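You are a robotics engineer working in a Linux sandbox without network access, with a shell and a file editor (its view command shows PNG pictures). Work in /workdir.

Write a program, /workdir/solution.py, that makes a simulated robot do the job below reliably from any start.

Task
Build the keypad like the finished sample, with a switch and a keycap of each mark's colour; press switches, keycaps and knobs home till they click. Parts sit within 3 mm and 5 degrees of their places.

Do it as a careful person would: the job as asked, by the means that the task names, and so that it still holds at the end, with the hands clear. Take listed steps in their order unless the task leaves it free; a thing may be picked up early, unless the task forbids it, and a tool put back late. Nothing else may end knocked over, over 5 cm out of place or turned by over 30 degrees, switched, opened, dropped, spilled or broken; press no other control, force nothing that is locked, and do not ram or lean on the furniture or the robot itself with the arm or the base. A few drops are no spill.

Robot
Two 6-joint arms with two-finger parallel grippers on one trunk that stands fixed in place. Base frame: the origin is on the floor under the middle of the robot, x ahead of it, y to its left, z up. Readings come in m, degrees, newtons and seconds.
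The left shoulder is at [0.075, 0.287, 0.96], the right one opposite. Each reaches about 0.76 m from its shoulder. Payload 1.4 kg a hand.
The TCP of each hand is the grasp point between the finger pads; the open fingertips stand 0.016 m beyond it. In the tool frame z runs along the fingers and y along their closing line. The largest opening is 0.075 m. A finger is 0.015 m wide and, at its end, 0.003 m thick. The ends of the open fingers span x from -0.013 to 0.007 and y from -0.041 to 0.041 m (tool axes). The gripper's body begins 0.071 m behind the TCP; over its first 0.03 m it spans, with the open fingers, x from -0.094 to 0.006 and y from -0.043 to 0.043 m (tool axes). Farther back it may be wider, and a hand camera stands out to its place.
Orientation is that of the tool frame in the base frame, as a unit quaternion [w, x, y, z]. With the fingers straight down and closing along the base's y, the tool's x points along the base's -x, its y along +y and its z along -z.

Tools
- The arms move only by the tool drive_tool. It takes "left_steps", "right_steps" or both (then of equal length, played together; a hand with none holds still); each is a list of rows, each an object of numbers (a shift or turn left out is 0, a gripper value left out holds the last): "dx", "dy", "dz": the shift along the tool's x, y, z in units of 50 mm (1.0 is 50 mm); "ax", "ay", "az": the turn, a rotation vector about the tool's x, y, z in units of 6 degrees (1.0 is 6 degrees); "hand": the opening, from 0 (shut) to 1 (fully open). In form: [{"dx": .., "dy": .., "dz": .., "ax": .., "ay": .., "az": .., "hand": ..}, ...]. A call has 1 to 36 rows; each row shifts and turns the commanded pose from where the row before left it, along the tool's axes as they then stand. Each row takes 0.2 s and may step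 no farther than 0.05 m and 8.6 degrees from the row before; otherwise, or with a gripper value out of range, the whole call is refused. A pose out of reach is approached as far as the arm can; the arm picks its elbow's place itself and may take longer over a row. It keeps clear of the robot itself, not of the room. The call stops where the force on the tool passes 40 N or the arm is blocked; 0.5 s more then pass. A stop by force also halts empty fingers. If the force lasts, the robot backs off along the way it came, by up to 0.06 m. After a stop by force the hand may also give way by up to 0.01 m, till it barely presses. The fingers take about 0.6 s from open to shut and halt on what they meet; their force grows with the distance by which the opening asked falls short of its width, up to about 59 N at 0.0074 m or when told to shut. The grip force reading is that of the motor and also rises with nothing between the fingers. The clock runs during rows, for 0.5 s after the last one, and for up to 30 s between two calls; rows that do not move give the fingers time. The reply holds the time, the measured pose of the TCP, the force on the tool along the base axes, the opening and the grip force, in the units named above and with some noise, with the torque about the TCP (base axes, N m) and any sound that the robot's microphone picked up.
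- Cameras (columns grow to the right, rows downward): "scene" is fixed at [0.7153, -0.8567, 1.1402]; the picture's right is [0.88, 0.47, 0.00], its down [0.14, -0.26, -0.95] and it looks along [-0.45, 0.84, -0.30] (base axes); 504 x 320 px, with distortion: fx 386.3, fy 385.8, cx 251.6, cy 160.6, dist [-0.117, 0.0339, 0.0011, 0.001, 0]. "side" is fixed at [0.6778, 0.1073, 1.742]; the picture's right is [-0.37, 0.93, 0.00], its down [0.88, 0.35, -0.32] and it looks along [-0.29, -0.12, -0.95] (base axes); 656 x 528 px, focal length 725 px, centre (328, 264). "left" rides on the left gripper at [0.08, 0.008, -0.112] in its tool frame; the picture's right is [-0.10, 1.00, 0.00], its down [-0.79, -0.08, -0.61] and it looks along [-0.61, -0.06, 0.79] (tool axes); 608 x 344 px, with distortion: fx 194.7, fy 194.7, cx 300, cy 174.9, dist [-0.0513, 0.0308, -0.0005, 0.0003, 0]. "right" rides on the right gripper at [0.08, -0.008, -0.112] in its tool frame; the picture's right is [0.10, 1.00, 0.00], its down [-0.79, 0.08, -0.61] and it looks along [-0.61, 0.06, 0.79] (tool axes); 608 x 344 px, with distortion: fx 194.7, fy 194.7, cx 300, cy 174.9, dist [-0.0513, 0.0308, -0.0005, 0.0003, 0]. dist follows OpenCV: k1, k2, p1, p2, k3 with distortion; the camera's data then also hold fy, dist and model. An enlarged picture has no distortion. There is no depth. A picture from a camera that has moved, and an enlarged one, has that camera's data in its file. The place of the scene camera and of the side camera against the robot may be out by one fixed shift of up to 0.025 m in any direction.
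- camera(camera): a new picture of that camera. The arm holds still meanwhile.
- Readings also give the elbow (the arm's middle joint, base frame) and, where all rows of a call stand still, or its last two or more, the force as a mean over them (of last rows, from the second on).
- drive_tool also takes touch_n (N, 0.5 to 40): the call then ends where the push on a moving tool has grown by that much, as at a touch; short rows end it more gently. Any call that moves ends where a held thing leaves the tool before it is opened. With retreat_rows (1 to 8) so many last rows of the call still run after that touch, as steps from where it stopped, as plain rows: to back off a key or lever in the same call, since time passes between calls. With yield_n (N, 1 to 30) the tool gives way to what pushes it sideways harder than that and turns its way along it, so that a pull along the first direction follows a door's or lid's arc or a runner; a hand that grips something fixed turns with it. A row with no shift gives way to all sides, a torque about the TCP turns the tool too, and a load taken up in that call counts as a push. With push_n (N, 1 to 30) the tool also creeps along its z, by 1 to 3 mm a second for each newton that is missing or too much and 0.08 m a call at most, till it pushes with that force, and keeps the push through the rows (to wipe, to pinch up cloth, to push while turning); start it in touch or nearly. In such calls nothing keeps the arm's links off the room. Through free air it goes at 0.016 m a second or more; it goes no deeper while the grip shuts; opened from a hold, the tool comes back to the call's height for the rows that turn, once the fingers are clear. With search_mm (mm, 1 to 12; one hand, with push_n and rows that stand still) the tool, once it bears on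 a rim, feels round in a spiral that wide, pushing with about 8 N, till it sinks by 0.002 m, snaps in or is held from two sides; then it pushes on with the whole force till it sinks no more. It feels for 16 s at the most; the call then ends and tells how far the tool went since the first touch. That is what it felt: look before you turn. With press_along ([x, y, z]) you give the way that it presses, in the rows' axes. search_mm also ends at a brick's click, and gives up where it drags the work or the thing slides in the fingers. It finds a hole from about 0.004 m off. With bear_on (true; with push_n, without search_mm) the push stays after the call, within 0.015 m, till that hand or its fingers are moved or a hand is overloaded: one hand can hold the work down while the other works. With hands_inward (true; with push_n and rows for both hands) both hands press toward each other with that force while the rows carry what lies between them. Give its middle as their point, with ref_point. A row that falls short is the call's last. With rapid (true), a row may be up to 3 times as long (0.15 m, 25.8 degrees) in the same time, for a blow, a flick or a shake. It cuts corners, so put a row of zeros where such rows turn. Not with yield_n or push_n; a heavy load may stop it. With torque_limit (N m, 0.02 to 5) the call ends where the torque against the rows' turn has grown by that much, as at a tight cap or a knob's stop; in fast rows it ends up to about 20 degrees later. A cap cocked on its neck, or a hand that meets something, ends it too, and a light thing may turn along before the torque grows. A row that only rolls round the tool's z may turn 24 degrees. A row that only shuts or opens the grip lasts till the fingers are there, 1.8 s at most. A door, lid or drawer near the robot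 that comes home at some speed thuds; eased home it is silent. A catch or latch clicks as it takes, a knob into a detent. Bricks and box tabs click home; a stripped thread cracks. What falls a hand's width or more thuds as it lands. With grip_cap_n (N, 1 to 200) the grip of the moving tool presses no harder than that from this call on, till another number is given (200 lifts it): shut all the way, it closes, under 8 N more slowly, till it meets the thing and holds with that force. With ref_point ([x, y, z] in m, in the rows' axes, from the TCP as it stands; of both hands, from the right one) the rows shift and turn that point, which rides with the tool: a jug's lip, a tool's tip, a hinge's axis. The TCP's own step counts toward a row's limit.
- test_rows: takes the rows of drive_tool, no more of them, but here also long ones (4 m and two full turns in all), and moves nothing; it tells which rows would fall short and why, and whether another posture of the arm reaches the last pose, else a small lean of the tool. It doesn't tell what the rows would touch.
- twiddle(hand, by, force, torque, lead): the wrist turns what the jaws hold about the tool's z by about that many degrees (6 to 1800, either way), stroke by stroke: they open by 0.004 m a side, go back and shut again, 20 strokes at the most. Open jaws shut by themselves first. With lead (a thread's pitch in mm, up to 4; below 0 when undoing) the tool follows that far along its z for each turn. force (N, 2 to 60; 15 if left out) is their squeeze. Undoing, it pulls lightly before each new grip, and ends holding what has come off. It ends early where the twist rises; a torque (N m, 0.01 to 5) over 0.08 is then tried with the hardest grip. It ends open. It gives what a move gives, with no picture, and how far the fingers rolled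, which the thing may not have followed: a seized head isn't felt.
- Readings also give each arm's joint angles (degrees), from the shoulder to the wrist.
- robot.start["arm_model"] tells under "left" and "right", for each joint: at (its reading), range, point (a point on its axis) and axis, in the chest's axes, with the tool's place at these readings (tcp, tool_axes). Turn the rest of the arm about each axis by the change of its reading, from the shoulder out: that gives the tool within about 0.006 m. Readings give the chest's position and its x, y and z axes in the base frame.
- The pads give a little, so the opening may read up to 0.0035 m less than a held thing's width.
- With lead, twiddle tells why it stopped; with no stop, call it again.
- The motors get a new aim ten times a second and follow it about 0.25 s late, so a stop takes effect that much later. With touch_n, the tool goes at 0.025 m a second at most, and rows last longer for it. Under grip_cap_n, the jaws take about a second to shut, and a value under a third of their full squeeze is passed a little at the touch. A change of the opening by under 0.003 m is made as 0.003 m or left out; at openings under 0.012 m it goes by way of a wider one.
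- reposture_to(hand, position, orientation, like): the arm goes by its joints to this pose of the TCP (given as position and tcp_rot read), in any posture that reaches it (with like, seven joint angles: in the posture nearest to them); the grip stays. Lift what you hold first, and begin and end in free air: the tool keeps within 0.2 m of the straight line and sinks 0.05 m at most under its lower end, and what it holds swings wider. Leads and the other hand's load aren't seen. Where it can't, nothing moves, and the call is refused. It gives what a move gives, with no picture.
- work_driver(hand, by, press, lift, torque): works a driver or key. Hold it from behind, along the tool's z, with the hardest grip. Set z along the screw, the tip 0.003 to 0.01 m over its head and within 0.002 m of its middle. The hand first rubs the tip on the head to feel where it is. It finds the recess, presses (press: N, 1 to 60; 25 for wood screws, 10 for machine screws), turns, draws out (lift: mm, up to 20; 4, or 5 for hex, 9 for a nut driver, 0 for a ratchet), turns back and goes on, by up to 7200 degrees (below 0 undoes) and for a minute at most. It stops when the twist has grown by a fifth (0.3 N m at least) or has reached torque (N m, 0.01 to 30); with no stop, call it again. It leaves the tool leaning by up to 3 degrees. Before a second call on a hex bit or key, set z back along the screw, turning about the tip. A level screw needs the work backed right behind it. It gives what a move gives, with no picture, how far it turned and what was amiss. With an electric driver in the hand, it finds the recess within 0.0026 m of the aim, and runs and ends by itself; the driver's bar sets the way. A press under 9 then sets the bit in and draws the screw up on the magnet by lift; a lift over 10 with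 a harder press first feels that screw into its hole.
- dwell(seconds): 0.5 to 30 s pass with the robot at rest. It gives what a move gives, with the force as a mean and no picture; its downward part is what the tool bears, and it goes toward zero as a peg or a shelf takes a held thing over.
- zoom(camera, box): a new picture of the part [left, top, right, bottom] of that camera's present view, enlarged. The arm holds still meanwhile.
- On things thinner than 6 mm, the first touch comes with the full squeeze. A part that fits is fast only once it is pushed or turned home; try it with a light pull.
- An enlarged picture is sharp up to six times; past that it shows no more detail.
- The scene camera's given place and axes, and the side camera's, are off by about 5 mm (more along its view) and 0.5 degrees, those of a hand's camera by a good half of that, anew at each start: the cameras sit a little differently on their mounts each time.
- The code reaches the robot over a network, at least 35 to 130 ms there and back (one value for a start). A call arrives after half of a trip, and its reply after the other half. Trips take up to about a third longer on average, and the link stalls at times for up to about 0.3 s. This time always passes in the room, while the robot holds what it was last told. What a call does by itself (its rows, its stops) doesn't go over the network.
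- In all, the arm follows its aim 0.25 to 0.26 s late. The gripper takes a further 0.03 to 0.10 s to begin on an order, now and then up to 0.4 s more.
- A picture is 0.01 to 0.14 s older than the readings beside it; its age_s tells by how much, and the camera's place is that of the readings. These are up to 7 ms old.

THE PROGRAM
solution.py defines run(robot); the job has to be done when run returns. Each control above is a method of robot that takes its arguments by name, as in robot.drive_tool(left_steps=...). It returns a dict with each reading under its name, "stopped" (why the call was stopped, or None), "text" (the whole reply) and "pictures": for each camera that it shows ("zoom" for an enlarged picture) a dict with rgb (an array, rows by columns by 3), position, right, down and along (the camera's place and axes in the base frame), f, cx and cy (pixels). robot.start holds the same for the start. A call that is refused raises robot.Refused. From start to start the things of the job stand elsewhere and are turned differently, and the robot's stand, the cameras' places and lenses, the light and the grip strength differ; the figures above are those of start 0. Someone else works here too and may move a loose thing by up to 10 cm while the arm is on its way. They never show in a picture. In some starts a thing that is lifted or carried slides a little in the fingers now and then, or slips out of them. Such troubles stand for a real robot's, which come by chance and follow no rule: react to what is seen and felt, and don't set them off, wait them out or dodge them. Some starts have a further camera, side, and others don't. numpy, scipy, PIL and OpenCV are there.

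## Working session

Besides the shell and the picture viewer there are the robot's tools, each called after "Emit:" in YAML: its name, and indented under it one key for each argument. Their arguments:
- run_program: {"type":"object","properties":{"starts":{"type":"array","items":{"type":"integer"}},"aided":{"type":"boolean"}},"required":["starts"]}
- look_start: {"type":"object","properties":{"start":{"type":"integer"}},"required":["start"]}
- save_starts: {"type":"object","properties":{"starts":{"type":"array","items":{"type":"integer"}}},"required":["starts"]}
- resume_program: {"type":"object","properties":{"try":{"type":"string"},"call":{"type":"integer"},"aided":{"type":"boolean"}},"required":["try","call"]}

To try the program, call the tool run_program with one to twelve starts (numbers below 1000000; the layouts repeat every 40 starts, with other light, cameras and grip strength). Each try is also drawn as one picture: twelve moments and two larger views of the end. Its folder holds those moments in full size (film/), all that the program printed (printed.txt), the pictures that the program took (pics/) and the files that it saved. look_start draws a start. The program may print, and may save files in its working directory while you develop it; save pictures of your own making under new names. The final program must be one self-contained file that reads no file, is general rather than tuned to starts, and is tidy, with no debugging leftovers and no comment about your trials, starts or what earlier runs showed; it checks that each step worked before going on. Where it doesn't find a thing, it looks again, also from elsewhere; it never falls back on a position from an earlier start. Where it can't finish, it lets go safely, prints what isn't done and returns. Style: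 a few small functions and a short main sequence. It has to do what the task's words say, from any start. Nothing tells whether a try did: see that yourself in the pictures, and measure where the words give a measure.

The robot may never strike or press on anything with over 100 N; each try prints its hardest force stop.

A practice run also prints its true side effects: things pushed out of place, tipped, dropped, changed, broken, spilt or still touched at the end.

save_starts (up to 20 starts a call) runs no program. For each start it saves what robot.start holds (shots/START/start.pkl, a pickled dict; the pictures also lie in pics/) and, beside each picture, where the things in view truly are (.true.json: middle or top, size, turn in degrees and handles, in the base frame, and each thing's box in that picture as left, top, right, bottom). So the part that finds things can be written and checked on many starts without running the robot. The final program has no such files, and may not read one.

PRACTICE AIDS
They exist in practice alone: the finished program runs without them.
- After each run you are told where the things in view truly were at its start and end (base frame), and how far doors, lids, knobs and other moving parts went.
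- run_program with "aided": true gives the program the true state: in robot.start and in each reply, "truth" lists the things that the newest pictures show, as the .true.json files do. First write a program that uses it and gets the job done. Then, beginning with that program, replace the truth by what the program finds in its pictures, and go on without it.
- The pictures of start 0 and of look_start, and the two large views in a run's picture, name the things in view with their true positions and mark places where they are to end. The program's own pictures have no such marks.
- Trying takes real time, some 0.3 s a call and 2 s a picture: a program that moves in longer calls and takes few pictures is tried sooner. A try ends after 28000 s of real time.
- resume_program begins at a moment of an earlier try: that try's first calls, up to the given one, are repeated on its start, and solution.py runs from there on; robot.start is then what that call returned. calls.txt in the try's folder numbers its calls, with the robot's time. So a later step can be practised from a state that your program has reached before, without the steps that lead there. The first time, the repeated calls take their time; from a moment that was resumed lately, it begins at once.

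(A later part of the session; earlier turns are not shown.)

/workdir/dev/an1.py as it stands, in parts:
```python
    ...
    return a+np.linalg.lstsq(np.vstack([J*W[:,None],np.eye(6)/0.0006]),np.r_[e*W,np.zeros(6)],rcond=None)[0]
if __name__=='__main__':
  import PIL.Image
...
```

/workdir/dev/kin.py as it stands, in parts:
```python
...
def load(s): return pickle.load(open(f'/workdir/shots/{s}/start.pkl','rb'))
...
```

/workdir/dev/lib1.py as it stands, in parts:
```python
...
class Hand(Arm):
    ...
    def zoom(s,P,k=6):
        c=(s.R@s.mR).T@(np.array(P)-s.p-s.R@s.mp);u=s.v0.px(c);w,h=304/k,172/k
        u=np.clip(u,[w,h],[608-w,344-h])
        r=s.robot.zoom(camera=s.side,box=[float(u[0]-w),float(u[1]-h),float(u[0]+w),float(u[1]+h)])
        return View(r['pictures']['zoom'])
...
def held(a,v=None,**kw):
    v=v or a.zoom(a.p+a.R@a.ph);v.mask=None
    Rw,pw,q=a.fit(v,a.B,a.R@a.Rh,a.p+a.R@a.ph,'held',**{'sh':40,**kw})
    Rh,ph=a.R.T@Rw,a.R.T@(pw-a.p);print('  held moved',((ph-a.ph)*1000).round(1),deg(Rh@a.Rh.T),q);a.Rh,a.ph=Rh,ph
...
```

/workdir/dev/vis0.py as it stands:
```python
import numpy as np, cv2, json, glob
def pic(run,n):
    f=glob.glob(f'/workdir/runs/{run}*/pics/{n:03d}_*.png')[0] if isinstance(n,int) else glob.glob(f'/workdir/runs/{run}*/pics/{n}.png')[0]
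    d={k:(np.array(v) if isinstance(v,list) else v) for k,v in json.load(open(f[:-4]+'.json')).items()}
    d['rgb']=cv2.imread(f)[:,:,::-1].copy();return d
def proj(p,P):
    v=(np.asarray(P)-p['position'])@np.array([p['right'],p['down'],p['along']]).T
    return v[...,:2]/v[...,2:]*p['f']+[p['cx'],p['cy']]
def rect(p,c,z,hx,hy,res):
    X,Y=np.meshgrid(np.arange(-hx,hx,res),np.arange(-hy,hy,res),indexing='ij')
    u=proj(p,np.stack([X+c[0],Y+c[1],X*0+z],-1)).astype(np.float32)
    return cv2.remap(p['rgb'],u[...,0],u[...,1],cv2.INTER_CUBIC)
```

View /workdir/view/g.png

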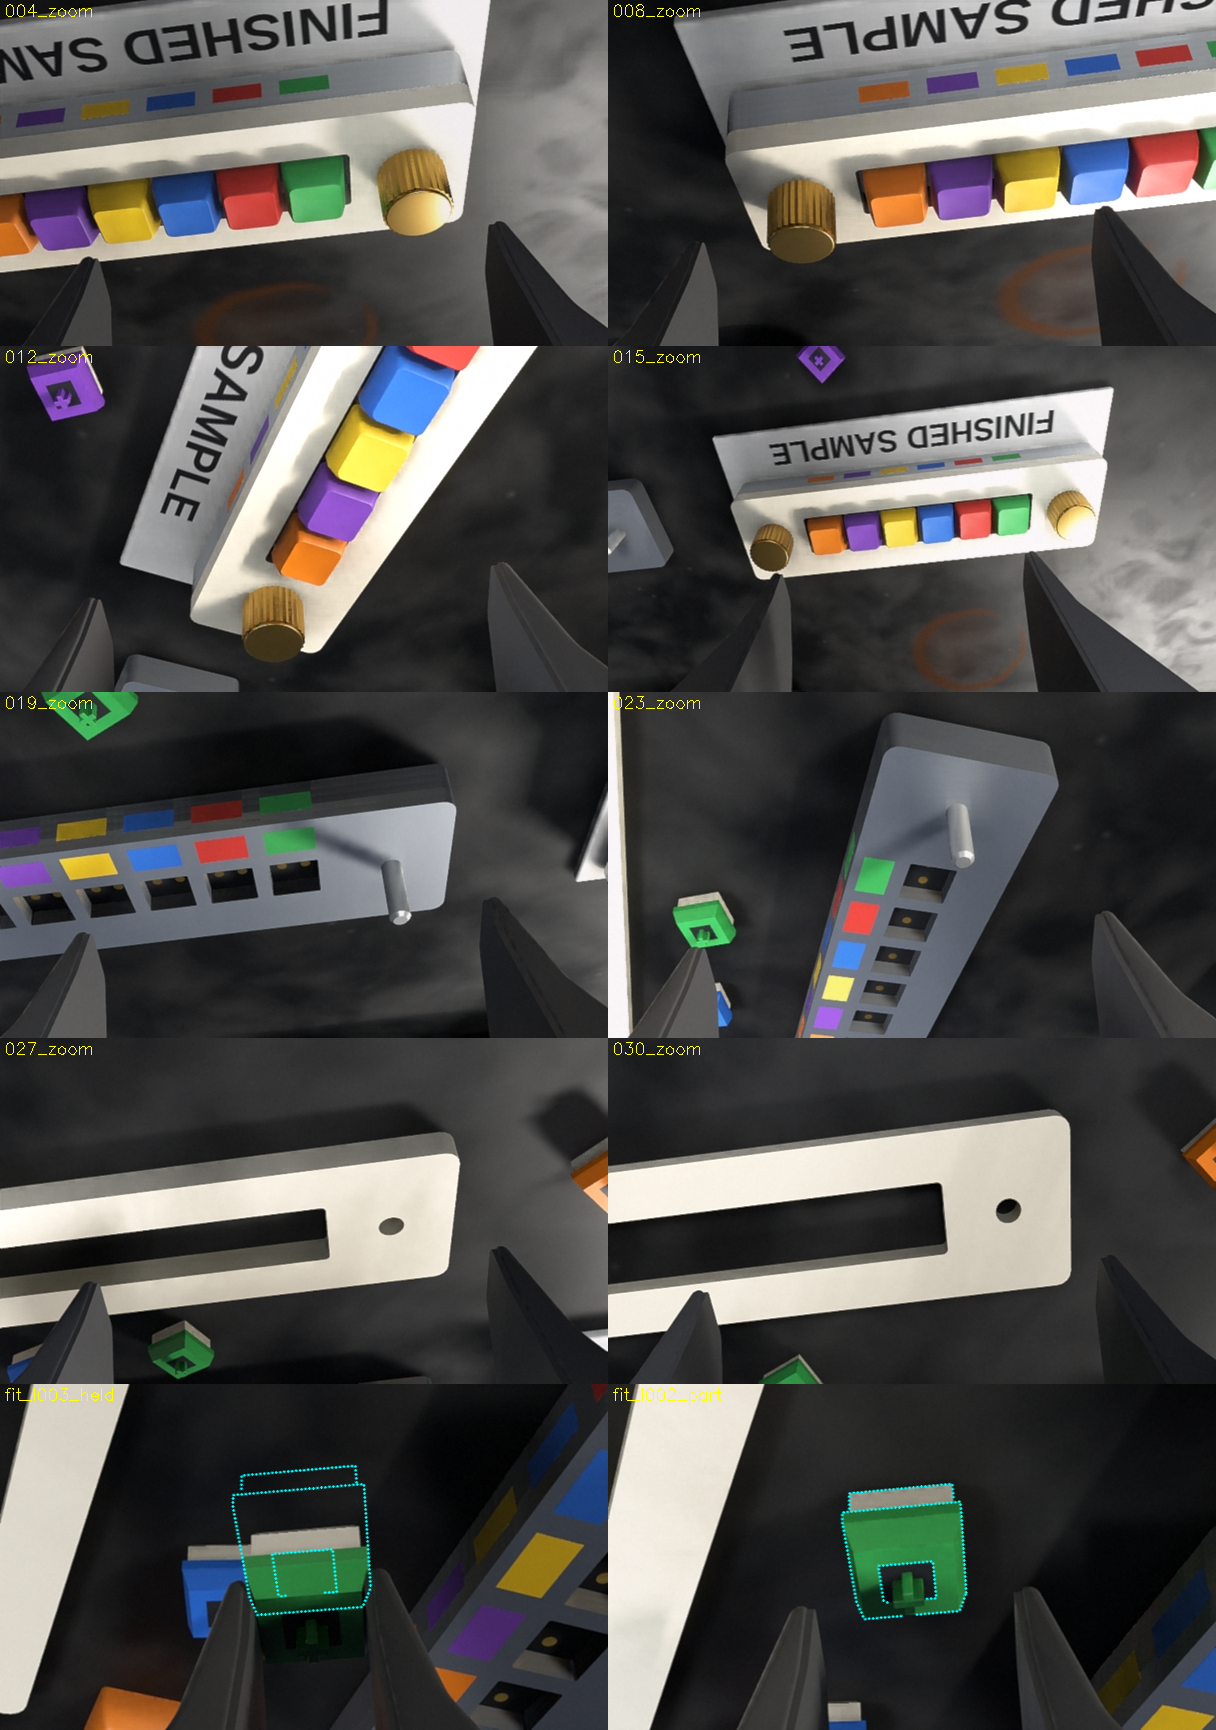

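```bash
cd /workdir/dev; cat > trk.py <<'E'
import cv2
import numpy as np
from scipy.spatial import ConvexHull
from scipy.spatial.transform import Rotation
np.set_printoptions(precision=4,suppress=True,linewidth=170)
MM = 0.001
UP = np.array([0.0, 0.0, 1.0])

def rot(v):
    return Rotation.from_rotvec(v).as_matrix()

def rotvec(R):
    return Rotation.from_matrix(R).as_rotvec()

class Pose:
    def __init__(self, p=(0, 0, 0), R=np.eye(3)):
        self.p, self.R = np.array(p, float), np.array(R, float)
    def __matmul__(self, other):
        if isinstance(other, Pose):
            return Pose(self @ other.p, self.R @ other.R)
        return np.asarray(other) @ self.R.T + self.p
    @property
    def inv(self):
        return Pose(-self.R.T @ self.p, self.R.T)
    def __repr__(s): return f'<{(s.p*1000).round(2)} {np.degrees(rotvec(s.R)).round(2)}>'

def flat(p, yaw=0.0):
    return Pose(p, rot(yaw * UP))

def ring(hx, hy, z, r=0.0, x=0.0, y=0.0):
    arc = np.linspace(0, np.pi / 2, 7 if r else 1)
    return [(x + a * (hx - r + r * np.cos(t)), y + b * (hy - r + r * np.sin(t)), z)
            for a in (-1, 1) for b in (-1, 1) for t in arc]

class Solid:
    def __init__(self, *rings, crease=25):
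        self.points = np.unique(np.vstack(rings).round(4), axis=0) * MM
        hull = ConvexHull(self.points)
        a, k = np.nonzero(hull.neighbors > np.arange(len(hull.neighbors))[:, None])
        faces = hull.equations[np.c_[a, hull.neighbors[a, k]]]
        ends = self.points[hull.simplices[a[:, None], (k[:, None] + [1, 2]) % 3]]
        bend = np.degrees(np.arccos(np.clip((faces[:, 0, :3] * faces[:, 1, :3]).sum(1), -1, 1)))
        self.faces, self.ends, self.sharp = faces[bend > 0.01], ends[bend > 0.01], bend[bend > 0.01] > crease
        self.planes = np.unique(hull.equations.round(7), axis=0)

    def edges(self, eye):
        front = (self.faces @ np.r_[eye, 1] > 0).sum(1)
        return self.ends[(front == 1) | (front == 2) & self.sharp]

    def hides(self, eye, points, grow):
        start = self.planes @ np.r_[eye, 1] - grow
        slope = (points - eye) @ self.planes[:, :3].T + 1e-12
        cut = -start / slope
        return np.where(slope < 0, cut, 0).max(1) < np.where(slope > 0, cut, 1).min(1).clip(None, 1)

def patch(hx, hy, z, r=0.0, x=0.0, y=0.0):
    return Solid(ring(hx, hy, z - 0.02, r, x, y), ring(hx, hy, z, r, x, y), crease=180)

def prism(hx, hy, z0, z1, r=0.0, x=0.0, y=0.0):
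    return Solid(ring(hx, hy, z0, r, x, y), ring(hx, hy, z1, r, x, y))

class View:
    def __init__(self, picture):
        axes = np.array([picture["right"], picture["down"], picture["along"]]).T
        self.pose = Pose(picture["position"], Rotation.from_matrix(axes).as_matrix())
        self.f, self.centre = picture["f"], np.array([picture["cx"], picture["cy"]]) - 0.5
        self.rgb = picture["rgb"]
        self.smooth = cv2.GaussianBlur(self.rgb.astype(np.float32), (0, 0), 0.8)
        self.screens = []

    def pixel(self, points):
        v = self.pose.inv @ points
        return v[..., :2] / v[..., 2:] * self.f + self.centre

    def outline(self, model, pose, step=4.0):
        eye = pose.inv @ self.pose.p
        ends = np.vstack([solid.edges(eye) for solid in model])
        span = np.diff(self.pixel(pose @ ends), axis=1)[:, 0]
        length = np.linalg.norm(span, axis=1) + 1e-9
        total = np.r_[0, np.cumsum(length)]
        at = np.arange(step / 2, total[-1], step)
        k = np.searchsorted(total, at) - 1
        points = ends[k, 0] + (ends[k, 1] - ends[k, 0]) * ((at - total[k]) / length[k])[:, None]
        u = self.pixel(pose @ points)
        seen = np.all((u > 3) & (u < np.array(self.rgb.shape[1::-1]) - 4), axis=1)
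        for solid in model:
            seen[seen] = ~solid.hides(eye, points[seen], -0.04 * MM)
        for solids, where in self.screens:
            for solid in solids:
                seen[seen] = ~solid.hides(where.inv @ self.pose.p, where.inv @ pose @ points[seen], 0.5 * MM)
        return points[seen], (span[k, ::-1] * [1, -1] / length[k, None])[seen]

    def nearest_edges(self, u, normal, reach):
        s = np.arange(-reach - 2, reach + 3)
        along = normal[:, ::-1] * [1, -1]
        grid = u[:, None] + s[:, None] * normal[:, None]
        profile = sum(cv2.remap(self.smooth, (grid + o * along[:, None]).astype(np.float32), None, cv2.INTER_LINEAR,
                                borderMode=cv2.BORDER_REPLICATE) for o in (-2, 0, 2)) / 3
        g = np.linalg.norm(profile[:, 2:] - profile[:, :-2], axis=2)
        before, mid, after = g[:, :-2], g[:, 1:-1], g[:, 2:]
        strength = mid ** 2 / (mid ** 2 + 10 ** 2) * ((mid >= before) & (mid > after))
        pick = np.arange(len(u)), np.argmax(strength * mid ** 0.3 * np.exp(-(s[2:-2] / reach) ** 2), axis=1)
        fine = 0.5 * (before - after)[pick] / np.minimum((before + after - 2 * mid)[pick], -1e-6)
        return s[2:-2][pick[1]] + fine.clip(-1, 1), strength[pick]

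def grain(image, blur):
    gx, gy = (cv2.Sobel(image, -1, i, 1 - i) / 8 for i in (1, 0))
    xx, xy, yy = ((a * b).sum(2) for a, b in ((gx, gx), (gx, gy), (gy, gy)))
    return cv2.GaussianBlur(np.dstack([xx - yy, 2 * xy]) / (xx + yy + 4.0 ** 2)[..., None], (0, 0), blur)

def align(view, model, poses, reach):
    field = cv2.copyMakeBorder(grain(view.smooth, 1.5), *[reach] * 4, cv2.BORDER_CONSTANT)
    best = -1, poses[0]
    for pose in poses:
        points, n = view.outline(model, pose, 5.0)
        if len(points) < 12: continue
        u = view.pixel(pose @ points).round().astype(int)
        lo = u.min(0)
        stencil = np.zeros((*(u.max(0) - lo + 1)[::-1], 2), np.float32)
        np.add.at(stencil, tuple((u - lo).T[::-1]), np.c_[n[:, 0] ** 2 - n[:, 1] ** 2, 2 * n[:, 0] * n[:, 1]] / len(u))
        h, w = stencil.shape[:2]
        score = cv2.matchTemplate(field[lo[1]:lo[1] + h + 2 * reach, lo[0]:lo[0] + w + 2 * reach], stencil, cv2.TM_CCORR)
        _, top, _, at = cv2.minMaxLoc(score)
        if top > best[0]:
            middle = u.mean(0) - view.centre
            a, b = (np.r_[x, view.f] / np.hypot(np.hypot(*x), view.f) for x in (middle, middle + at - reach))
            best = top, view.pose @ Pose(R=rot(np.cross(a, b))) @ view.pose.inv @ pose
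    return best

def refine(view, model, pose, doubt, reaches=(6, 4, 3, 2), prior=None):
    """doubt: sigmas of shift (m) and turn (rad) along the thing's axes"""
    prior = prior or pose
    stiff = np.diag(np.asarray(doubt, float) ** -2)
    for reach in reaches:
        points, normal = view.outline(model, pose)
        if len(points) < 12:
            return pose, 0.0
        u = view.pixel(pose @ points)
        offset, strength = view.nearest_edges(u, normal, reach)
        edge = u + offset[:, None] * normal
        for _ in range(3):
            local = view.pose.inv @ pose
            v = local @ points
            miss = ((edge - view.pixel(pose @ points)) * normal).sum(1)
            pull = np.c_[normal, -(normal * v[:, :2]).sum(1) / v[:, 2]] * (view.f / v[:, 2:]) @ local.R
            J = np.c_[pull, np.cross(points, pull)]
            weight = strength / (1 + (miss / (reach / 5)) ** 2) / 0.8 ** 2
            drift = prior.inv @ pose
            d = np.linalg.solve(J.T * weight @ J + stiff, J.T * weight @ miss - stiff @ np.r_[drift.p, rotvec(drift.R)])
            pose = pose @ Pose(d[:3], rot(d[3:]))
    view.cost = (miss, strength)
    return pose, float(np.mean(strength * (np.abs(miss) < 1)))

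def draw(view, model, pose, k=1):
    im = cv2.resize(view.rgb[:, :, ::-1], None, fx=k, fy=k, interpolation=cv2.INTER_CUBIC)
    for a in view.pixel(pose @ view.outline(model, pose)[0]):
        cv2.circle(im, tuple(int(v) for v in ((a + 0.5) * k - 0.5) * 16), 10, (255, 255, 0), -1, cv2.LINE_AA, 4)
    return im

def switch(bw=13.9, b0=0.55, fh=6.9, tw=13.26, th=11.2, dw=7.2, sw=4.1, sh=15.0, st=1.2):
    return [prism(bw / 2, bw / 2, b0, 5), Solid(ring(7.8, 7.8, 5), ring(7.8, 7.8, fh), ring(tw / 2, tw / 2, th), crease=10),
            patch(dw / 2, dw / 2, th + 0.02), prism(sw / 2, st / 2, th, sh), prism(st / 2, sw / 2, th, sh)]
def cap(z0=0., mw=17.27, mh=4.75, tw=14.7, h=9.35, r0=1.4, r1=1.9):
    return [Solid(ring(9, 9, z0, r0), ring(mw / 2, mw / 2, mh, (r0 + r1) / 2), ring(tw / 2, tw / 2, h, r1), crease=40)]
def case(h=16., r=4., sock=14.44, mw=14.09, mh=9.09, my=16.45, fw=14.1, fh=6.2, fz=7.1, px=76., pr=3., ph=19., pc=1., L=93., W=24.):
    B = [prism(L, W, 0, h, r)]
    for x in (np.arange(6) - 2.5) * 19.05:
        B += [patch(sock / 2, sock / 2, h, x=x), patch(mw / 2, mh / 2, h, x=x, y=-my),
              Solid(ring(fw / 2, 0.01, h - fz - fh / 2, x=x, y=-W), ring(fw / 2, 0.01, h - fz + fh / 2, x=x, y=-W), crease=180)]
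    return B + [Solid(ring(pr, pr, h, pr, x), ring(pr, pr, h + ph - pc, pr, x), ring(pr - pc, pr - pc, h + ph, pr - pc, x)) for x in (-px, px)]
def bezel(h=8., r=4., wx=58.2, wy=10.4, wr=1., hr=3.45, px=76., W=24.):
    return [prism(93, W, 0, h, r), patch(wx, wy, h, wr)] + [patch(hr, hr, h, hr, x) for x in (-px, px)]
def knob(r=10., h=16., c=1., c0=0.5):
    return [Solid(ring(r, r, c0, r), ring(r, r, h - c, r), ring(r - c, r - c, h, r - c))]
E
cat > dim2.py <<'E'
from trk import *
import inspect,sys
from vis0 import pic
def dims(fn,items,keys,iters=6,doubt=[.01]*3+[.1]*3,**fixed):
    par={k:v.default for k,v in inspect.signature(fn).parameters.items()};par.update(fixed)
    for it in range(iters):
        H=np.eye(len(keys))*4;g=np.zeros(len(keys));M=fn(**par);Ms=[fn(**{**par,k:par[k]+0.03}) for k in keys];qs=[]
        for item in items:
            v=item[0];item[1],q=refine(v,M,item[1],doubt,(4,3,2));pose=item[1];qs.append(q)
            P,n=v.outline(M,pose,3);u=v.pixel(pose@P);off,st=v.nearest_edges(u,n,4 if it<iters-2 else 2)
            local=v.pose.inv@pose;vv=local@P
            pull=np.c_[n,-(n*vv[:,:2]).sum(1)/vv[:,2]]*(v.f/vv[:,2:])@local.R;J=np.c_[pull,np.cross(P,pull)]
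            cols=[]
            for m in Ms:
                E=np.vstack([s.edges(pose.inv@v.pose.p) for s in m]);d=E[:,1]-E[:,0]
                t=np.clip(((P[:,None]-E[:,0])*d).sum(2)/(d*d).sum(1),0,1);Q=E[:,0]+t[...,None]*d
                Q=Q[np.arange(len(P)),np.linalg.norm(Q-P[:,None],axis=2).argmin(1)]
                cols.append(np.clip(((v.pixel(pose@Q)-u)*n).sum(1)/0.03,-15,15))
            D=np.array(cols).T;w=st/(1+(off/(1.5 if it<iters-2 else .6))**2)
            A=J.T*w@J+np.diag(np.array(doubt)**-2.);B=J.T*w@D
            H+=D.T*w@D-B.T@np.linalg.solve(A,B);g+=D.T*w@off-B.T@np.linalg.solve(A,J.T*w@off)
        d=np.linalg.solve(H,g)
        for k,x in zip(keys,d): par[k]+=x
    print({k:round(float(par[k]),2) for k in keys},np.round(qs,2),np.sqrt(np.diag(np.linalg.inv(H))).round(2));return fn(**par)
def show(M,items,cols=2,crop=None):
    ims=[]
    for v,p in items:
        if crop:
            u=(v.pixel(p@[0,0,0.006])).astype(int).clip(crop,np.array([608,344])-crop);k=2
            ims.append(draw(v,M,p,k)[k*(u[1]-crop):k*(u[1]+crop),k*(u[0]-crop):k*(u[0]+crop)])
        else: ims.append(draw(v,M,p))
    while len(ims)%cols: ims.append(ims[0]*0)
    cv2.imwrite('/workdir/view/g.png',np.vstack([np.hstack(ims[i:i+cols]) for i in range(0,len(ims),cols)]))
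def start(run,n,M,p,yaws,reach=80):
    v=View(pic(run,n));s,pose=align(v,M,[flat(p,np.radians(y)) for y in yaws],reach)
    pose,q=refine(v,M,pose,[.01]*3+[.1]*3,(10,8,6,4,3,2));print(run,n,round(s,2),round(q,2),pose);return [v,pose]
if __name__=='__main__':
    I=[start('015',n,case(),[0.52,0.07,0.75],[-92,-90,-88]) for n in(19,23)]+[start('011',n,case(),[0.52,0.07,0.75],[-92,-90,-88]) for n in(27,35)]
    M=dims(case,I,['h','r','sock','mw','mh','my','fw','fh','fz','px','pr','ph','pc','L','W'],12)
    show(M,I)
    I=[start('015',n,bezel(),[0.405,0.07,0.75],[-92,-90,-88]) for n in(27,30)]
    M=dims(bezel,I,['h','r','wx','wy','wr','hr','px'],10)
E
python3 dim2.py
```

```text
015 19 0.53 0.81 <[525.34  68.72 754.98] [ -0.22  -2.1  -88.72]>
015 23 0.62 0.75 <[528.36  66.95 754.14] [ -0.37  -2.02 -88.67]>
011 27 0.49 0.79 <[522.07  66.35 752.65] [ -0.68  -2.41 -89.03]>
011 35 0.43 0.76 <[522.7   68.59 752.39] [ -0.7   -2.37 -88.8 ]>
{'h': 14.08, 'r': 4.22, 'sock': 14.34, 'mw': 14.08, 'mh': 9.1, 'my': 16.48, 'fw': 14.13, 'fh': 6.18, 'fz': 7.04, 'px': 75.99, 'pr': 3.02, 'ph': 19.43, 'pc': 1.11, 'L': 93.1, 'W': 24.11} [0.91 0.82 0.93 0.89] [0.02 0.09 0.02 0.03 0.03 0.03 0.03 0.02 0.02 0.03 0.02 0.04 0.04 0.05 0.03]
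015 27 0.71 0.97 <[408.02  67.12 754.36] [ -0.61  -1.88 -88.87]>
015 30 0.83 0.97 <[407.48  69.9  751.95] [ -0.56  -1.08 -88.5 ]>
{'h': 8.03, 'r': 4.26, 'wx': 58.4, 'wy': 10.32, 'wr': 1.68, 'hr': 3.4, 'px': 75.99} [0.97 0.98] [0.07 0.15 0.09 0.02 0.26 0.04 0.08]
```

View /workdir/view/g.png

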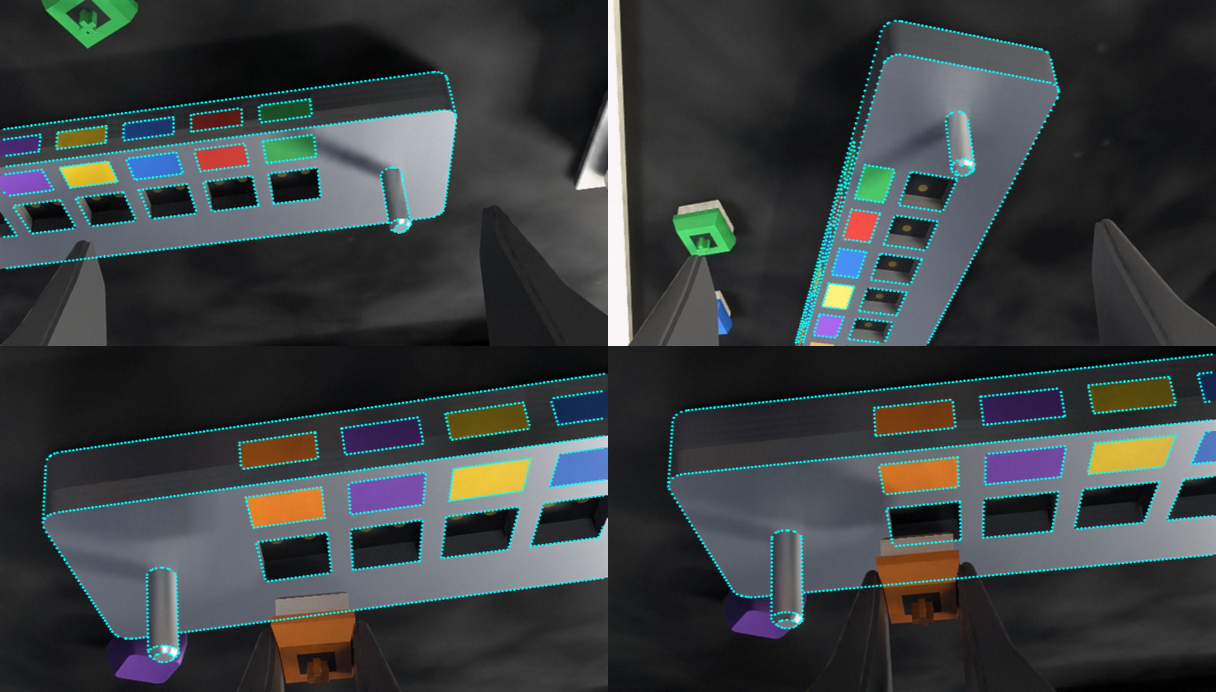

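```bash
cd /workdir/dev; cat > dim3.py <<'E'
from dim2 import *
import glob
def near(run,p,maxd=0.215,mind=0.165):
    out=[]
    for f in sorted(glob.glob(f'/workdir/runs/{run}*/pics/*zoom.png')):
        n=int(f[-12:-9]);v=View(pic(run,n));u=v.pixel(np.array(p));d=np.linalg.norm(v.pose.p-p)
        if mind<d<maxd and abs(u[0]-304)<70 and abs(u[1]-172)<70 and v.f>1000: out.append(n)
    return out
I=[]
for run,p,y in(('015',[0.455,0.076,0.753],-64),('013',[0.455,0.076,0.753],-64),('011',[0.397,0.204,0.752],41)):
    I+=[start(run,n,switch(),p,[y-2,y,y+2]) for n in near(run,p)[:2]]
M=dims(switch,I,['bw','b0','fh','tw','th','dw','sw','sh','st'],10)
J=[]
for run,p,y in(('015',[0.453,-0.027,0.753],-1),('013',[0.453,-0.027,0.753],-1),('010',[0.453,-0.027,0.753],-1)):
    J+=[start(run,n,cap(),p,[y-2,y,y+2]) for n in near(run,p)[:2]]
N=dims(cap,J,['mw','mh','tw','h','r0','r1'],10)
show(N,J,3,110);a=cv2.imread('/workdir/view/g.png');show(M,I,3,110);cv2.imwrite('/workdir/view/g.png',np.vstack([a,cv2.imread('/workdir/view/g.png')[:440]]))
print([j[1] for j in J])
E
python3 dim3.py
```

```text
015 39 0.52 0.81 <[459.26  71.86 753.1 ] [ -1.41  -1.3  -63.22]>
013 5 0.51 0.78 <[458.43  70.71 752.5 ] [ -1.34  -1.2  -63.42]>
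011 6 0.61 0.84 <[398.02 204.72 751.16] [-1.43 -0.62 42.17]>
{'bw': 13.83, 'b0': 0.53, 'fh': 7.01, 'tw': 13.24, 'th': 11.22, 'dw': 7.22, 'sw': 4.09, 'sh': 15.05, 'st': 1.37} [0.81 0.79 0.86] [0.05 0.04 0.03 0.03 0.03 0.03 0.04 0.05 0.03]
015 153 0.84 0.84 <[455.05 -29.56 754.38] [-2.2  -1.6  -0.02]>
013 97 0.83 0.85 <[454.35 -29.68 755.36] [-2.91 -0.17 -0.41]>
{'mw': 17.49, 'mh': 4.06, 'tw': 14.41, 'h': 9.58, 'r0': 1.3, 'r1': 1.69} [0.88 0.85] [0.11 0.27 0.06 0.06 0.13 0.13]
[<[456.09 -29.61 753.46] [-1.24 -3.11  0.42]>, <[455.66 -29.73 754.18] [-1.38 -1.44  0.21]>]
```

View /workdir/view/g.png

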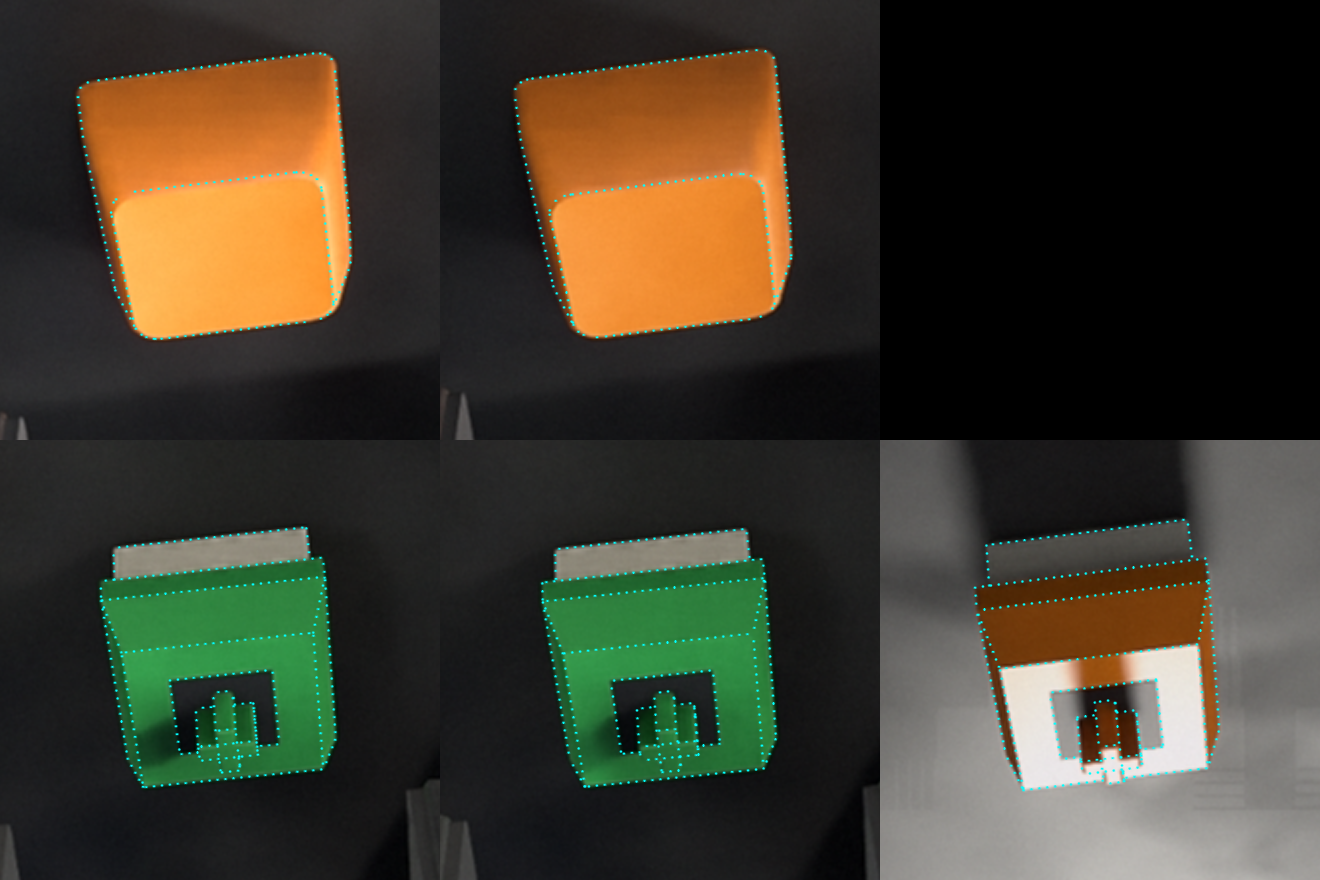

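```bash
cd /workdir/dev; cat >> trk.py <<'E'
def fingers(w, x0=-5.0, x1=-27.5, t0=2.8, t1=6.5, tf=6.5, zt=15.3, xb=7.0, gap=0.0, c=0.7):
    P = [(xb, 0, zt), (xb, t0, zt), (x0, 0, zt), (x0, t0, zt), (xb - c, t0 - 1.4, 16), (xb - c, t0 - c, 16), (x0 + c, t0 - 1.4, 16), (x0 + c, t0 - c, 16),
         (xb, 0, -6), (xb, t1, -6), (x1, 0, -6), (x1, tf, -6)]
    return [Solid([(x, s * (y + w * 500 + gap), z) for x, y, z in P]) for s in (-1, 1)]
E
cat > dim4.py <<'E'
from dim2 import *
import pickle,json,re
def tcp_of(v,run,side='left'):
    st=json.load(open(__import__('glob').glob(f'/workdir/runs/{run}*/pics/000_{side}.json')[0]))
    from kin import load
    d=load(12);w,x,y,z=d[side+'_tcp_rot'];T=Pose(d[side+'_position'],Rotation.from_quat([x,y,z,w]).as_matrix())
    return v.pose@(T.inv@View(d['pictures'][side]).pose).inv
ims=[]
for n,w in((4,.075),(15,.075),(27,.075),(30,.075),(39,.025),(153,.03)):
    v=View(pic('015',n));T=tcp_of(v,'015');im=draw(v,fingers(w),T@Pose([-0.0029,0.0035,-0.0003]),1)
    ims.append((255*(im/255.)**0.6).astype('u1'))
cv2.imwrite('/workdir/view/g.png',np.vstack([np.hstack(ims[i:i+2]) for i in range(0,6,2)]))
E
python3 dim4.py
```

```text
(no output)
```

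View /workdir/view/g.png

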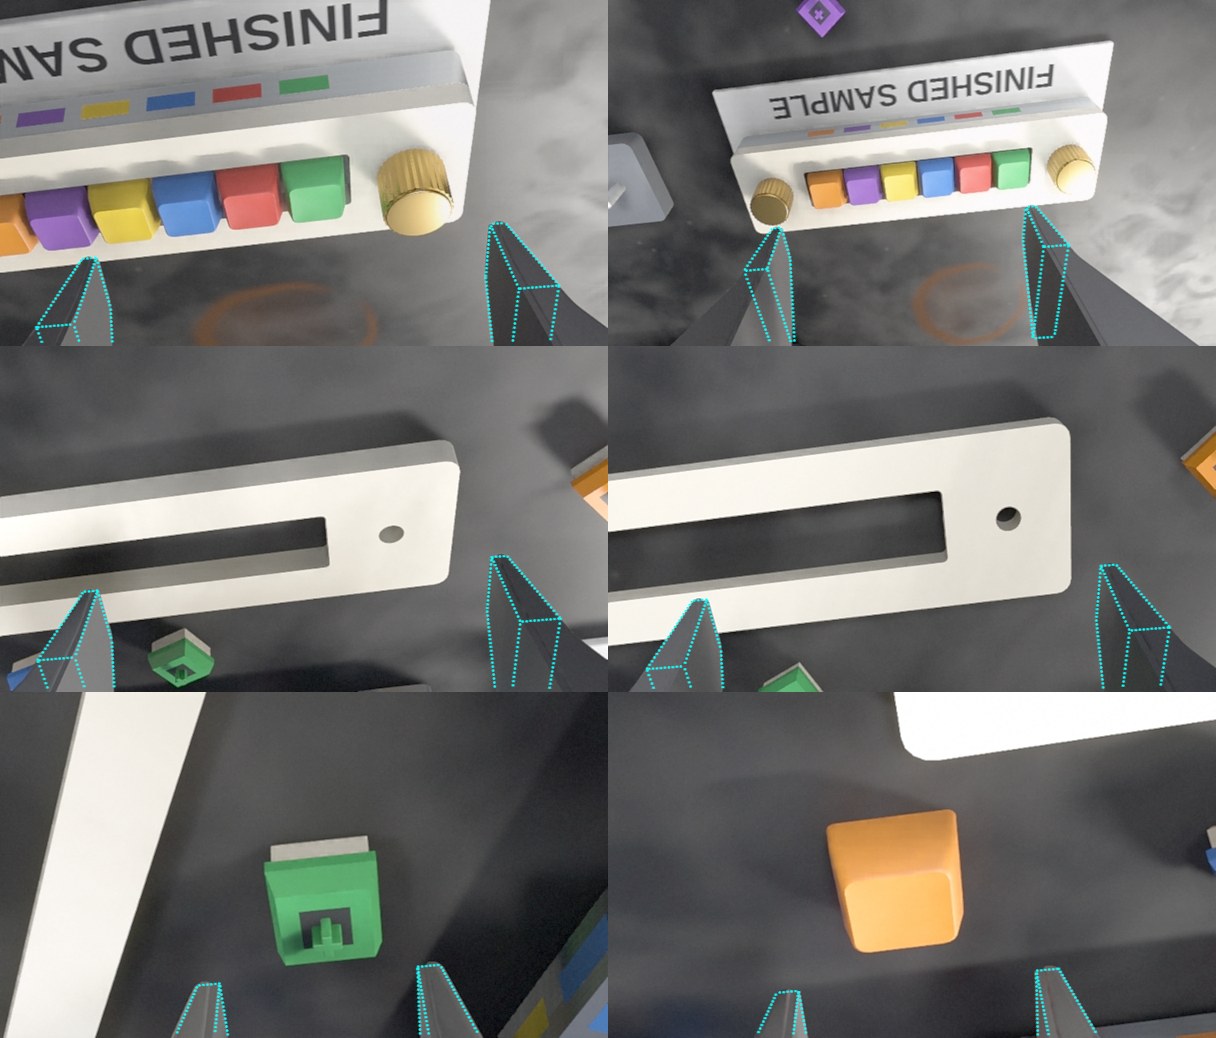

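```bash
cd /workdir/dev; cat > arm.py <<'E'
from trk import *
TABLE = 0.75
STIFFNESS = np.array([80, 80, 80, 10, 10, 10.0])
SWITCH = switch(13.85, 0.55, 7.0, 13.25, 11.2, 7.2, 4.1, 15.05, 1.35)
CAP = cap(0, 17.45, 4.2, 14.45, 9.5, 1.3, 1.7)
CASE = case(14.0, 4.2, 14.34, 14.08, 9.1, 16.48, 14.1, 6.2, 7.04, 76, 3.0, 19.4, 1.1, 93.05, 24.05)
BEZEL = bezel(8, 4.2, 58.4, 10.33, 1.5, 3.4)
KNOB = knob()
def tool(heading, tilt):
    return rot(heading * UP) @ rot([0, -tilt, 0]) @ np.diag([-1.0, 1, -1])

def joints_for(side, pose):
    wrist = pose @ [-0.044, 0, -0.1662] - [0.06, 0.3 if side == "left" else -0.3, 0.96]
    swing = np.arctan2(wrist[1], wrist[0])
    R = rot(-swing * UP) @ pose.R
    yaw, pitch = np.arcsin(np.clip(R[1, 2], -1, 1)), np.arctan2(-R[2, 2], R[0, 2])
    y = (rot([0, pitch, 0]) @ rot(yaw * UP)).T @ R[:, 1]
    out, up = np.hypot(*wrist[:2]) - 0.02 - 0.074 * np.cos(pitch), wrist[2] + 0.074 * np.sin(pitch)
    upper, fore, span = 0.264, np.hypot(0.245, 0.06), np.hypot(out, up)
    corner = lambda a, b, c: np.arccos(np.clip((a * a + b * b - c * c) / (2 * a * b), -1, 1))
    shoulder = np.pi / 2 - np.arctan2(up, out) - corner(upper, span, fore)
    elbow = np.pi - corner(upper, fore, span) + np.arctan2(0.06, 0.245)
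    return np.array([swing, shoulder, elbow, pitch - shoulder - elbow + np.pi / 2, yaw, np.arctan2(y[2], y[1])])

def pose_for(side, q):
    pose = Pose([0.06, 0.3 if side == "left" else -0.3, 0.96])
    for turn, link in (([0, 0, q[0]], [0.02, 0, 0]), ([0, q[1], 0], [0, 0, 0.264]), ([0, q[2] - np.pi / 2, 0], [0.245, 0, 0.06]),
                       ([0, q[3], 0], [0.074, 0, 0]), ([0, 0, q[4]], [0, 0, 0]), ([q[5], 0, 0], [0.1662, 0, -0.044])):
        pose = pose @ Pose(R=rot(turn)) @ Pose(link)
    return pose @ Pose(R=rot([0, np.pi / 2, 0]))

def raised(pose, height):
    return Pose(pose.p + height * UP, pose.R)

TIP = np.array([6.3, 0, 15.7]) * MM
class Arm:
    def __init__(self, robot, side):
        self.robot, self.side, self.skew = robot, side, Pose()
        self.read(robot.start)
        self.aim = self.tcp
        self.lens = View(robot.start["pictures"][side])
        self.mount = self.tcp.inv @ self.lens.pose
        self.n = 0

    def read(self, reply):
        self.reply = reply
        w, x, y, z = reply[self.side + "_tcp_rot"]
        self.tcp = Pose(reply[self.side + "_position"], Rotation.from_quat([x, y, z, w]).as_matrix())
        self.width = reply[self.side + "_width"]

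    @property
    def hand(self):
        return self.tcp @ self.skew

    def drive(self, path, rest=2, opening=None, **options):
        rows = []
        for pose in path:
            step = self.aim.inv @ pose
            n = int(max(np.linalg.norm(step.p) / 0.045, np.linalg.norm(rotvec(step.R)) / 0.14)) + 1
            origin = self.aim
            for k in range(1, n + 1):
                goal = origin @ Pose(step.p * k / n, rot(rotvec(step.R) * k / n))
                row, self.aim = self.aim.inv @ goal, goal
                rows.append(dict(zip(("dx", "dy", "dz", "ax", "ay", "az"), np.r_[row.p / 0.05, np.degrees(rotvec(row.R)) / 6].tolist())))
        rows += [{"dx": 0.0} for _ in range(rest)]
        if opening is not None:
            rows[0]["hand"] = opening / 0.075
        heard = ""
        for k in range(0, len(rows), 36):
            self.read(self.robot.drive_tool(**{self.side + "_steps": rows[k:k + 36]}, **options))
            heard += str(self.reply.get("heard", ""))
            if self.reply["stopped"]:
                print('STOP', self.reply["stopped"])
                self.aim = self.tcp
                break
        if heard: print('heard', heard)
        return heard

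    def grip(self, opening):
        self.read(self.robot.drive_tool(**{self.side + "_steps": [{"hand": opening / 0.075}]}))

    def travel(self, hand, opening=None):
        goal = hand @ self.skew.inv
        start, end = joints_for(self.side, self.aim), joints_for(self.side, goal)
        n = int(max(np.abs(end - start).max() / 0.09, np.linalg.norm(goal.p - self.aim.p) / 0.03)) + 1
        path = []
        for k in np.arange(1, n + 1) / n:
            pose = pose_for(self.side, start + (end - start) * k)
            path.append(raised(pose, max(0, self.aim.p[2] * (1 - k) + goal.p[2] * k - pose.p[2])))
        self.drive(path, opening=opening)

    def shift(self, move, turn=np.eye(3), pace=0.01, **options):
        n = int(max(np.linalg.norm(move) / pace, np.linalg.norm(rotvec(turn)) / 0.09)) + 1
        return self.drive([Pose(self.aim.p + move * k, rot(rotvec(turn) * k) @ self.aim.R) for k in np.arange(1, n + 1) / n], **options)

    def settle(self, hand, within=1 * MM, tries=3):
        goal = hand @ self.skew.inv
        for _ in range(tries):
            move, turn = goal.p - self.tcp.p, goal.R @ self.tcp.R.T
            if np.linalg.norm(move) < within and np.linalg.norm(rotvec(turn)) < 0.015:
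                break
            self.shift(move, turn)

    def look(self, point, zoom):
        self.lens.pose = self.tcp @ self.mount
        size = np.array(self.lens.rgb.shape[1::-1])
        half = size / zoom / 2
        middle = np.clip(self.lens.pixel(point), half, size - half)
        view = View(self.robot.zoom(camera=self.side, box=np.r_[middle - half, middle + half].tolist())["pictures"]["zoom"])
        view.screens = [(fingers(self.width), self.hand)]
        return view

    def lean(self, force, point=TIP):
        q = joints_for(self.side, self.tcp)
        here = pose_for(self.side, q) @ point
        return np.array([(pose_for(self.side, q + d) @ point - here) @ force / 1e-6 for d in np.eye(6) * 1e-6]) / STIFFNESS

    def press(self, force, point=TIP):
        q, give = joints_for(self.side, self.aim), self.lean(force, point)
        path = [pose_for(self.side, q + give * k) for k in (.15, .3, .45, .6, .75, .9, 1, 1, 1, .7, .4, .15, 0)]
        self.gap = np.linalg.norm(path[7].p - self.tcp.p)
        return self.drive(path, rest=0)

    def fit(self, view, model, pose, doubt, reach=0, tag='fit', yaws=(0,)):
        s = None
        if reach: s, pose = align(view, model, [pose @ flat((0, 0, 0), y) for y in yaws], reach)
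        pose, q = refine(view, model, pose, doubt, (10, 6, 4, 3, 2) if reach else (6, 4, 3, 2))
        self.n += 1; cv2.imwrite(f'fit_{self.side[0]}{self.n:03d}_{tag}.jpg', draw(view, model, pose))
        return pose, q
LOOSE = [0.01] * 3 + [0.06] * 3
E
cat > e11.py <<'E'
import sys; sys.path.insert(0,'/workdir/dev')
from arm import *
D=np.radians
def pick(a,M,pose,tilt,height,op=0.03,sym=False):
    G=tool(0,tilt);grasp=Pose(np.array([-0.005*np.cos(tilt)**4,0,height])-G@TIP,G)
    a.travel(raised(pose@grasp,0.05),op)
    for h,z,reach in((0.05,4,70),(0.012,6,50),(0,6,25),(0,6,0),(0,6,0)):
        if h<0.05: a.settle(raised(pose@grasp,h),tries=1 if h else 3,within=0.7*MM)
        v=a.look(pose@[0,0,0.008],z);pose,q=a.fit(v,M,pose,[.01]*3+([.03,.03,1e-4] if sym else [.06]*3),reach,'part');e=(pose@grasp).inv@a.hand
        print('part',pose,round(q,2),e)
        if h==0 and abs((pose.inv@a.hand@TIP)[2]-height)<0.8*MM and np.linalg.norm(e.p)<2*MM: break
    a.grip(0);print('width',a.width)
    h=a.hand.inv@pose;y=h.R[:,1];h.R=rot(np.cross(y,[0,1,0]))@h.R;h.p[1]=0
    a.held,a.M=h,M;a.shift(0.05*UP);print('tip height',(h.inv@TIP*1000).round(1))
def see(a,C,seat,z=4,reach=25,holding=True):
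    v=a.look(C[0]@seat.p,z)
    if holding:
        p,q=a.fit(v,a.M,a.hand@a.held,[.0005]*3+[.01]*3,0,'held');d=(a.hand@a.held).inv@p;a.held=a.hand.inv@p
        v.screens.append((a.M,p))
    C[0],qc=a.fit(v,CASE,C[0],LOOSE,reach,'case')
    if holding:
        e=(C[0]@seat).inv@a.hand@a.held;print('  rel',e,'held',round(q,2),(d.p*1000).round(1),'case',round(qc,2),a.reply.get(a.side+'_mean force'));return e
    return v
def hover(a,C,seat,hs):
    a.shift(0.02*UP);a.travel(raised(C[0]@seat,0.035)@a.held.inv);see(a,C,seat,3,45)
    for h in hs:
        a.settle(raised(C[0]@seat,h)@a.held.inv,0.7*MM,3 if h<0.006 else 1);e=see(a,C,seat)
    return e
def wiggle(a,amp,turns=3):
    c=a.aim;n=turns*6
    a.drive([Pose(c.p+amp*min(1,(k+1)/2)*(1-k/n)*np.array([np.cos(k*np.pi/3),np.sin(k*np.pi/3),0]),c.R) for k in range(n+1)])
def lies(a,C,seat,M,reach=15):
    v=see(a,C,seat,holding=False);v.screens.append((CASE[:1],C[0]));p,q=a.fit(v,M,C[0]@seat,[.002]*3+[.03]*3,reach,'lies');print('lies',(C[0]@seat).inv@p,round(q,2))
def poke(a,C,seat,top,fs,M):
    R=a.hand.R;a.grip(0);goal=lambda h:Pose(C[0]@seat.p+(top+h)*UP-R@TIP,R)
    a.settle(goal(0.006),0.7*MM,3);see(a,C,seat,holding=False)
    tip=lambda:print('  tip',((C[0].inv@a.hand@TIP-seat.p-top*UP)*1000).round(1),a.reply.get(a.side+'_mean force'))
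    for i in range(4):
        m=goal(0).p-a.hand.p;m[2]=-0.004 if i<3 else -0.002
        a.shift(m if i<2 else m*UP);see(a,C,seat,holding=False);tip()
    for f in fs:
        h=a.press(-f*UP);print(f,round(a.gap,3),h)
        if h or a.reply['stopped']: break
    see(a,C,seat,holding=False);tip()
    a.shift(0.04*UP);lies(a,C,seat,M)
def run(robot):
    a=Arm(robot,'left');a.skew=Pose([-0.0029,0.0035,-0.0003])
    C=[flat([0.52,0.07,0.752],D(-90))]
    pick(a,SWITCH,flat([0.455,0.076,0.75],D(-64)),D(15),0.0075,0.026)
    seat=flat([-2.5*0.01905,0,0.009],D(90))
    e=hover(a,C,seat,(0.016,0.008))
    for i in range(4):
        m=(C[0]@seat).p-(a.hand@a.held).p;m[2]=-0.0045;a.shift(m,pace=0.004);e=see(a,C,seat)
        if e.p[2]<0.0025: break
        if i>0:
            wiggle(a,0.005);e=see(a,C,seat)
            if e.p[2]<0.0025: break
    a.grip(0.021);a.shift(0.03*UP);lies(a,C,seat,SWITCH)
    poke(a,C,seat,0.0126,(8,11,14,17,20,24),SWITCH)
    pick(a,CAP,flat([0.453,-0.027,0.75],D(-1)),D(20),0.006)
    seat=flat([-2.5*0.01905,0,0.014+0.0062],D(90))
    e=hover(a,C,seat,(0.016,0.008,0.004))
    for i in range(3):
        m=(C[0]@seat).p-(a.hand@a.held).p;m[2]=-0.003;a.shift(m,pace=0.004);e=see(a,C,seat)
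    a.grip(0.023);a.shift(0.03*UP);lies(a,C,seat,CAP)
    poke(a,C,seat,0.0095,(4,6,8,11,14,17,20,24),CAP)
    pick(a,KNOB,flat([0.545,-0.075,0.75],D(-38)),D(37),0.006,0.034,True)
    seat=flat([-0.076,0,0.014+0.0194],D(70))
    e=hover(a,C,seat,(0.016,0.008,0.003))
    for i in range(5):
        m=(C[0]@seat).p-(a.hand@a.held).p;m[2]=-0.004;a.shift(m,pace=0.004);e=see(a,C,seat)
    a.grip(0.027);a.shift(0.03*UP);seat=raised(seat,e.p[2]);lies(a,C,seat,KNOB,30)
    poke(a,C,seat,0.016,(4,6,8,11,14,17,20,24),KNOB)
E
cp e11.py ../solution.py; python3 - <<'E'
from arm import *
D=np.radians
for p,h,t in(([0.545,-0.075,0.77],-38,37),([0.545,-0.075,0.82],-38,37),([0.52,0.146,0.84],-20,37)):
    P=Pose(p,tool(D(h),D(t)));q=joints_for('left',P);print(np.degrees(q).round(),pose_for('left',q).inv@P)
E
```

```text
[-38.  67.  54.  22.  -0.   0.] <[-0. -0. -0.] [-0.  0. -0.]>
[-38.  63.  50.  30.  -0.   0.] <[ 0. -0. -0.] [-0.  0.  0.]>
[-18.  31. 103.   9.  -1.   1.] <[-0.  0. -0.] [-0.  0. -0.]>
```

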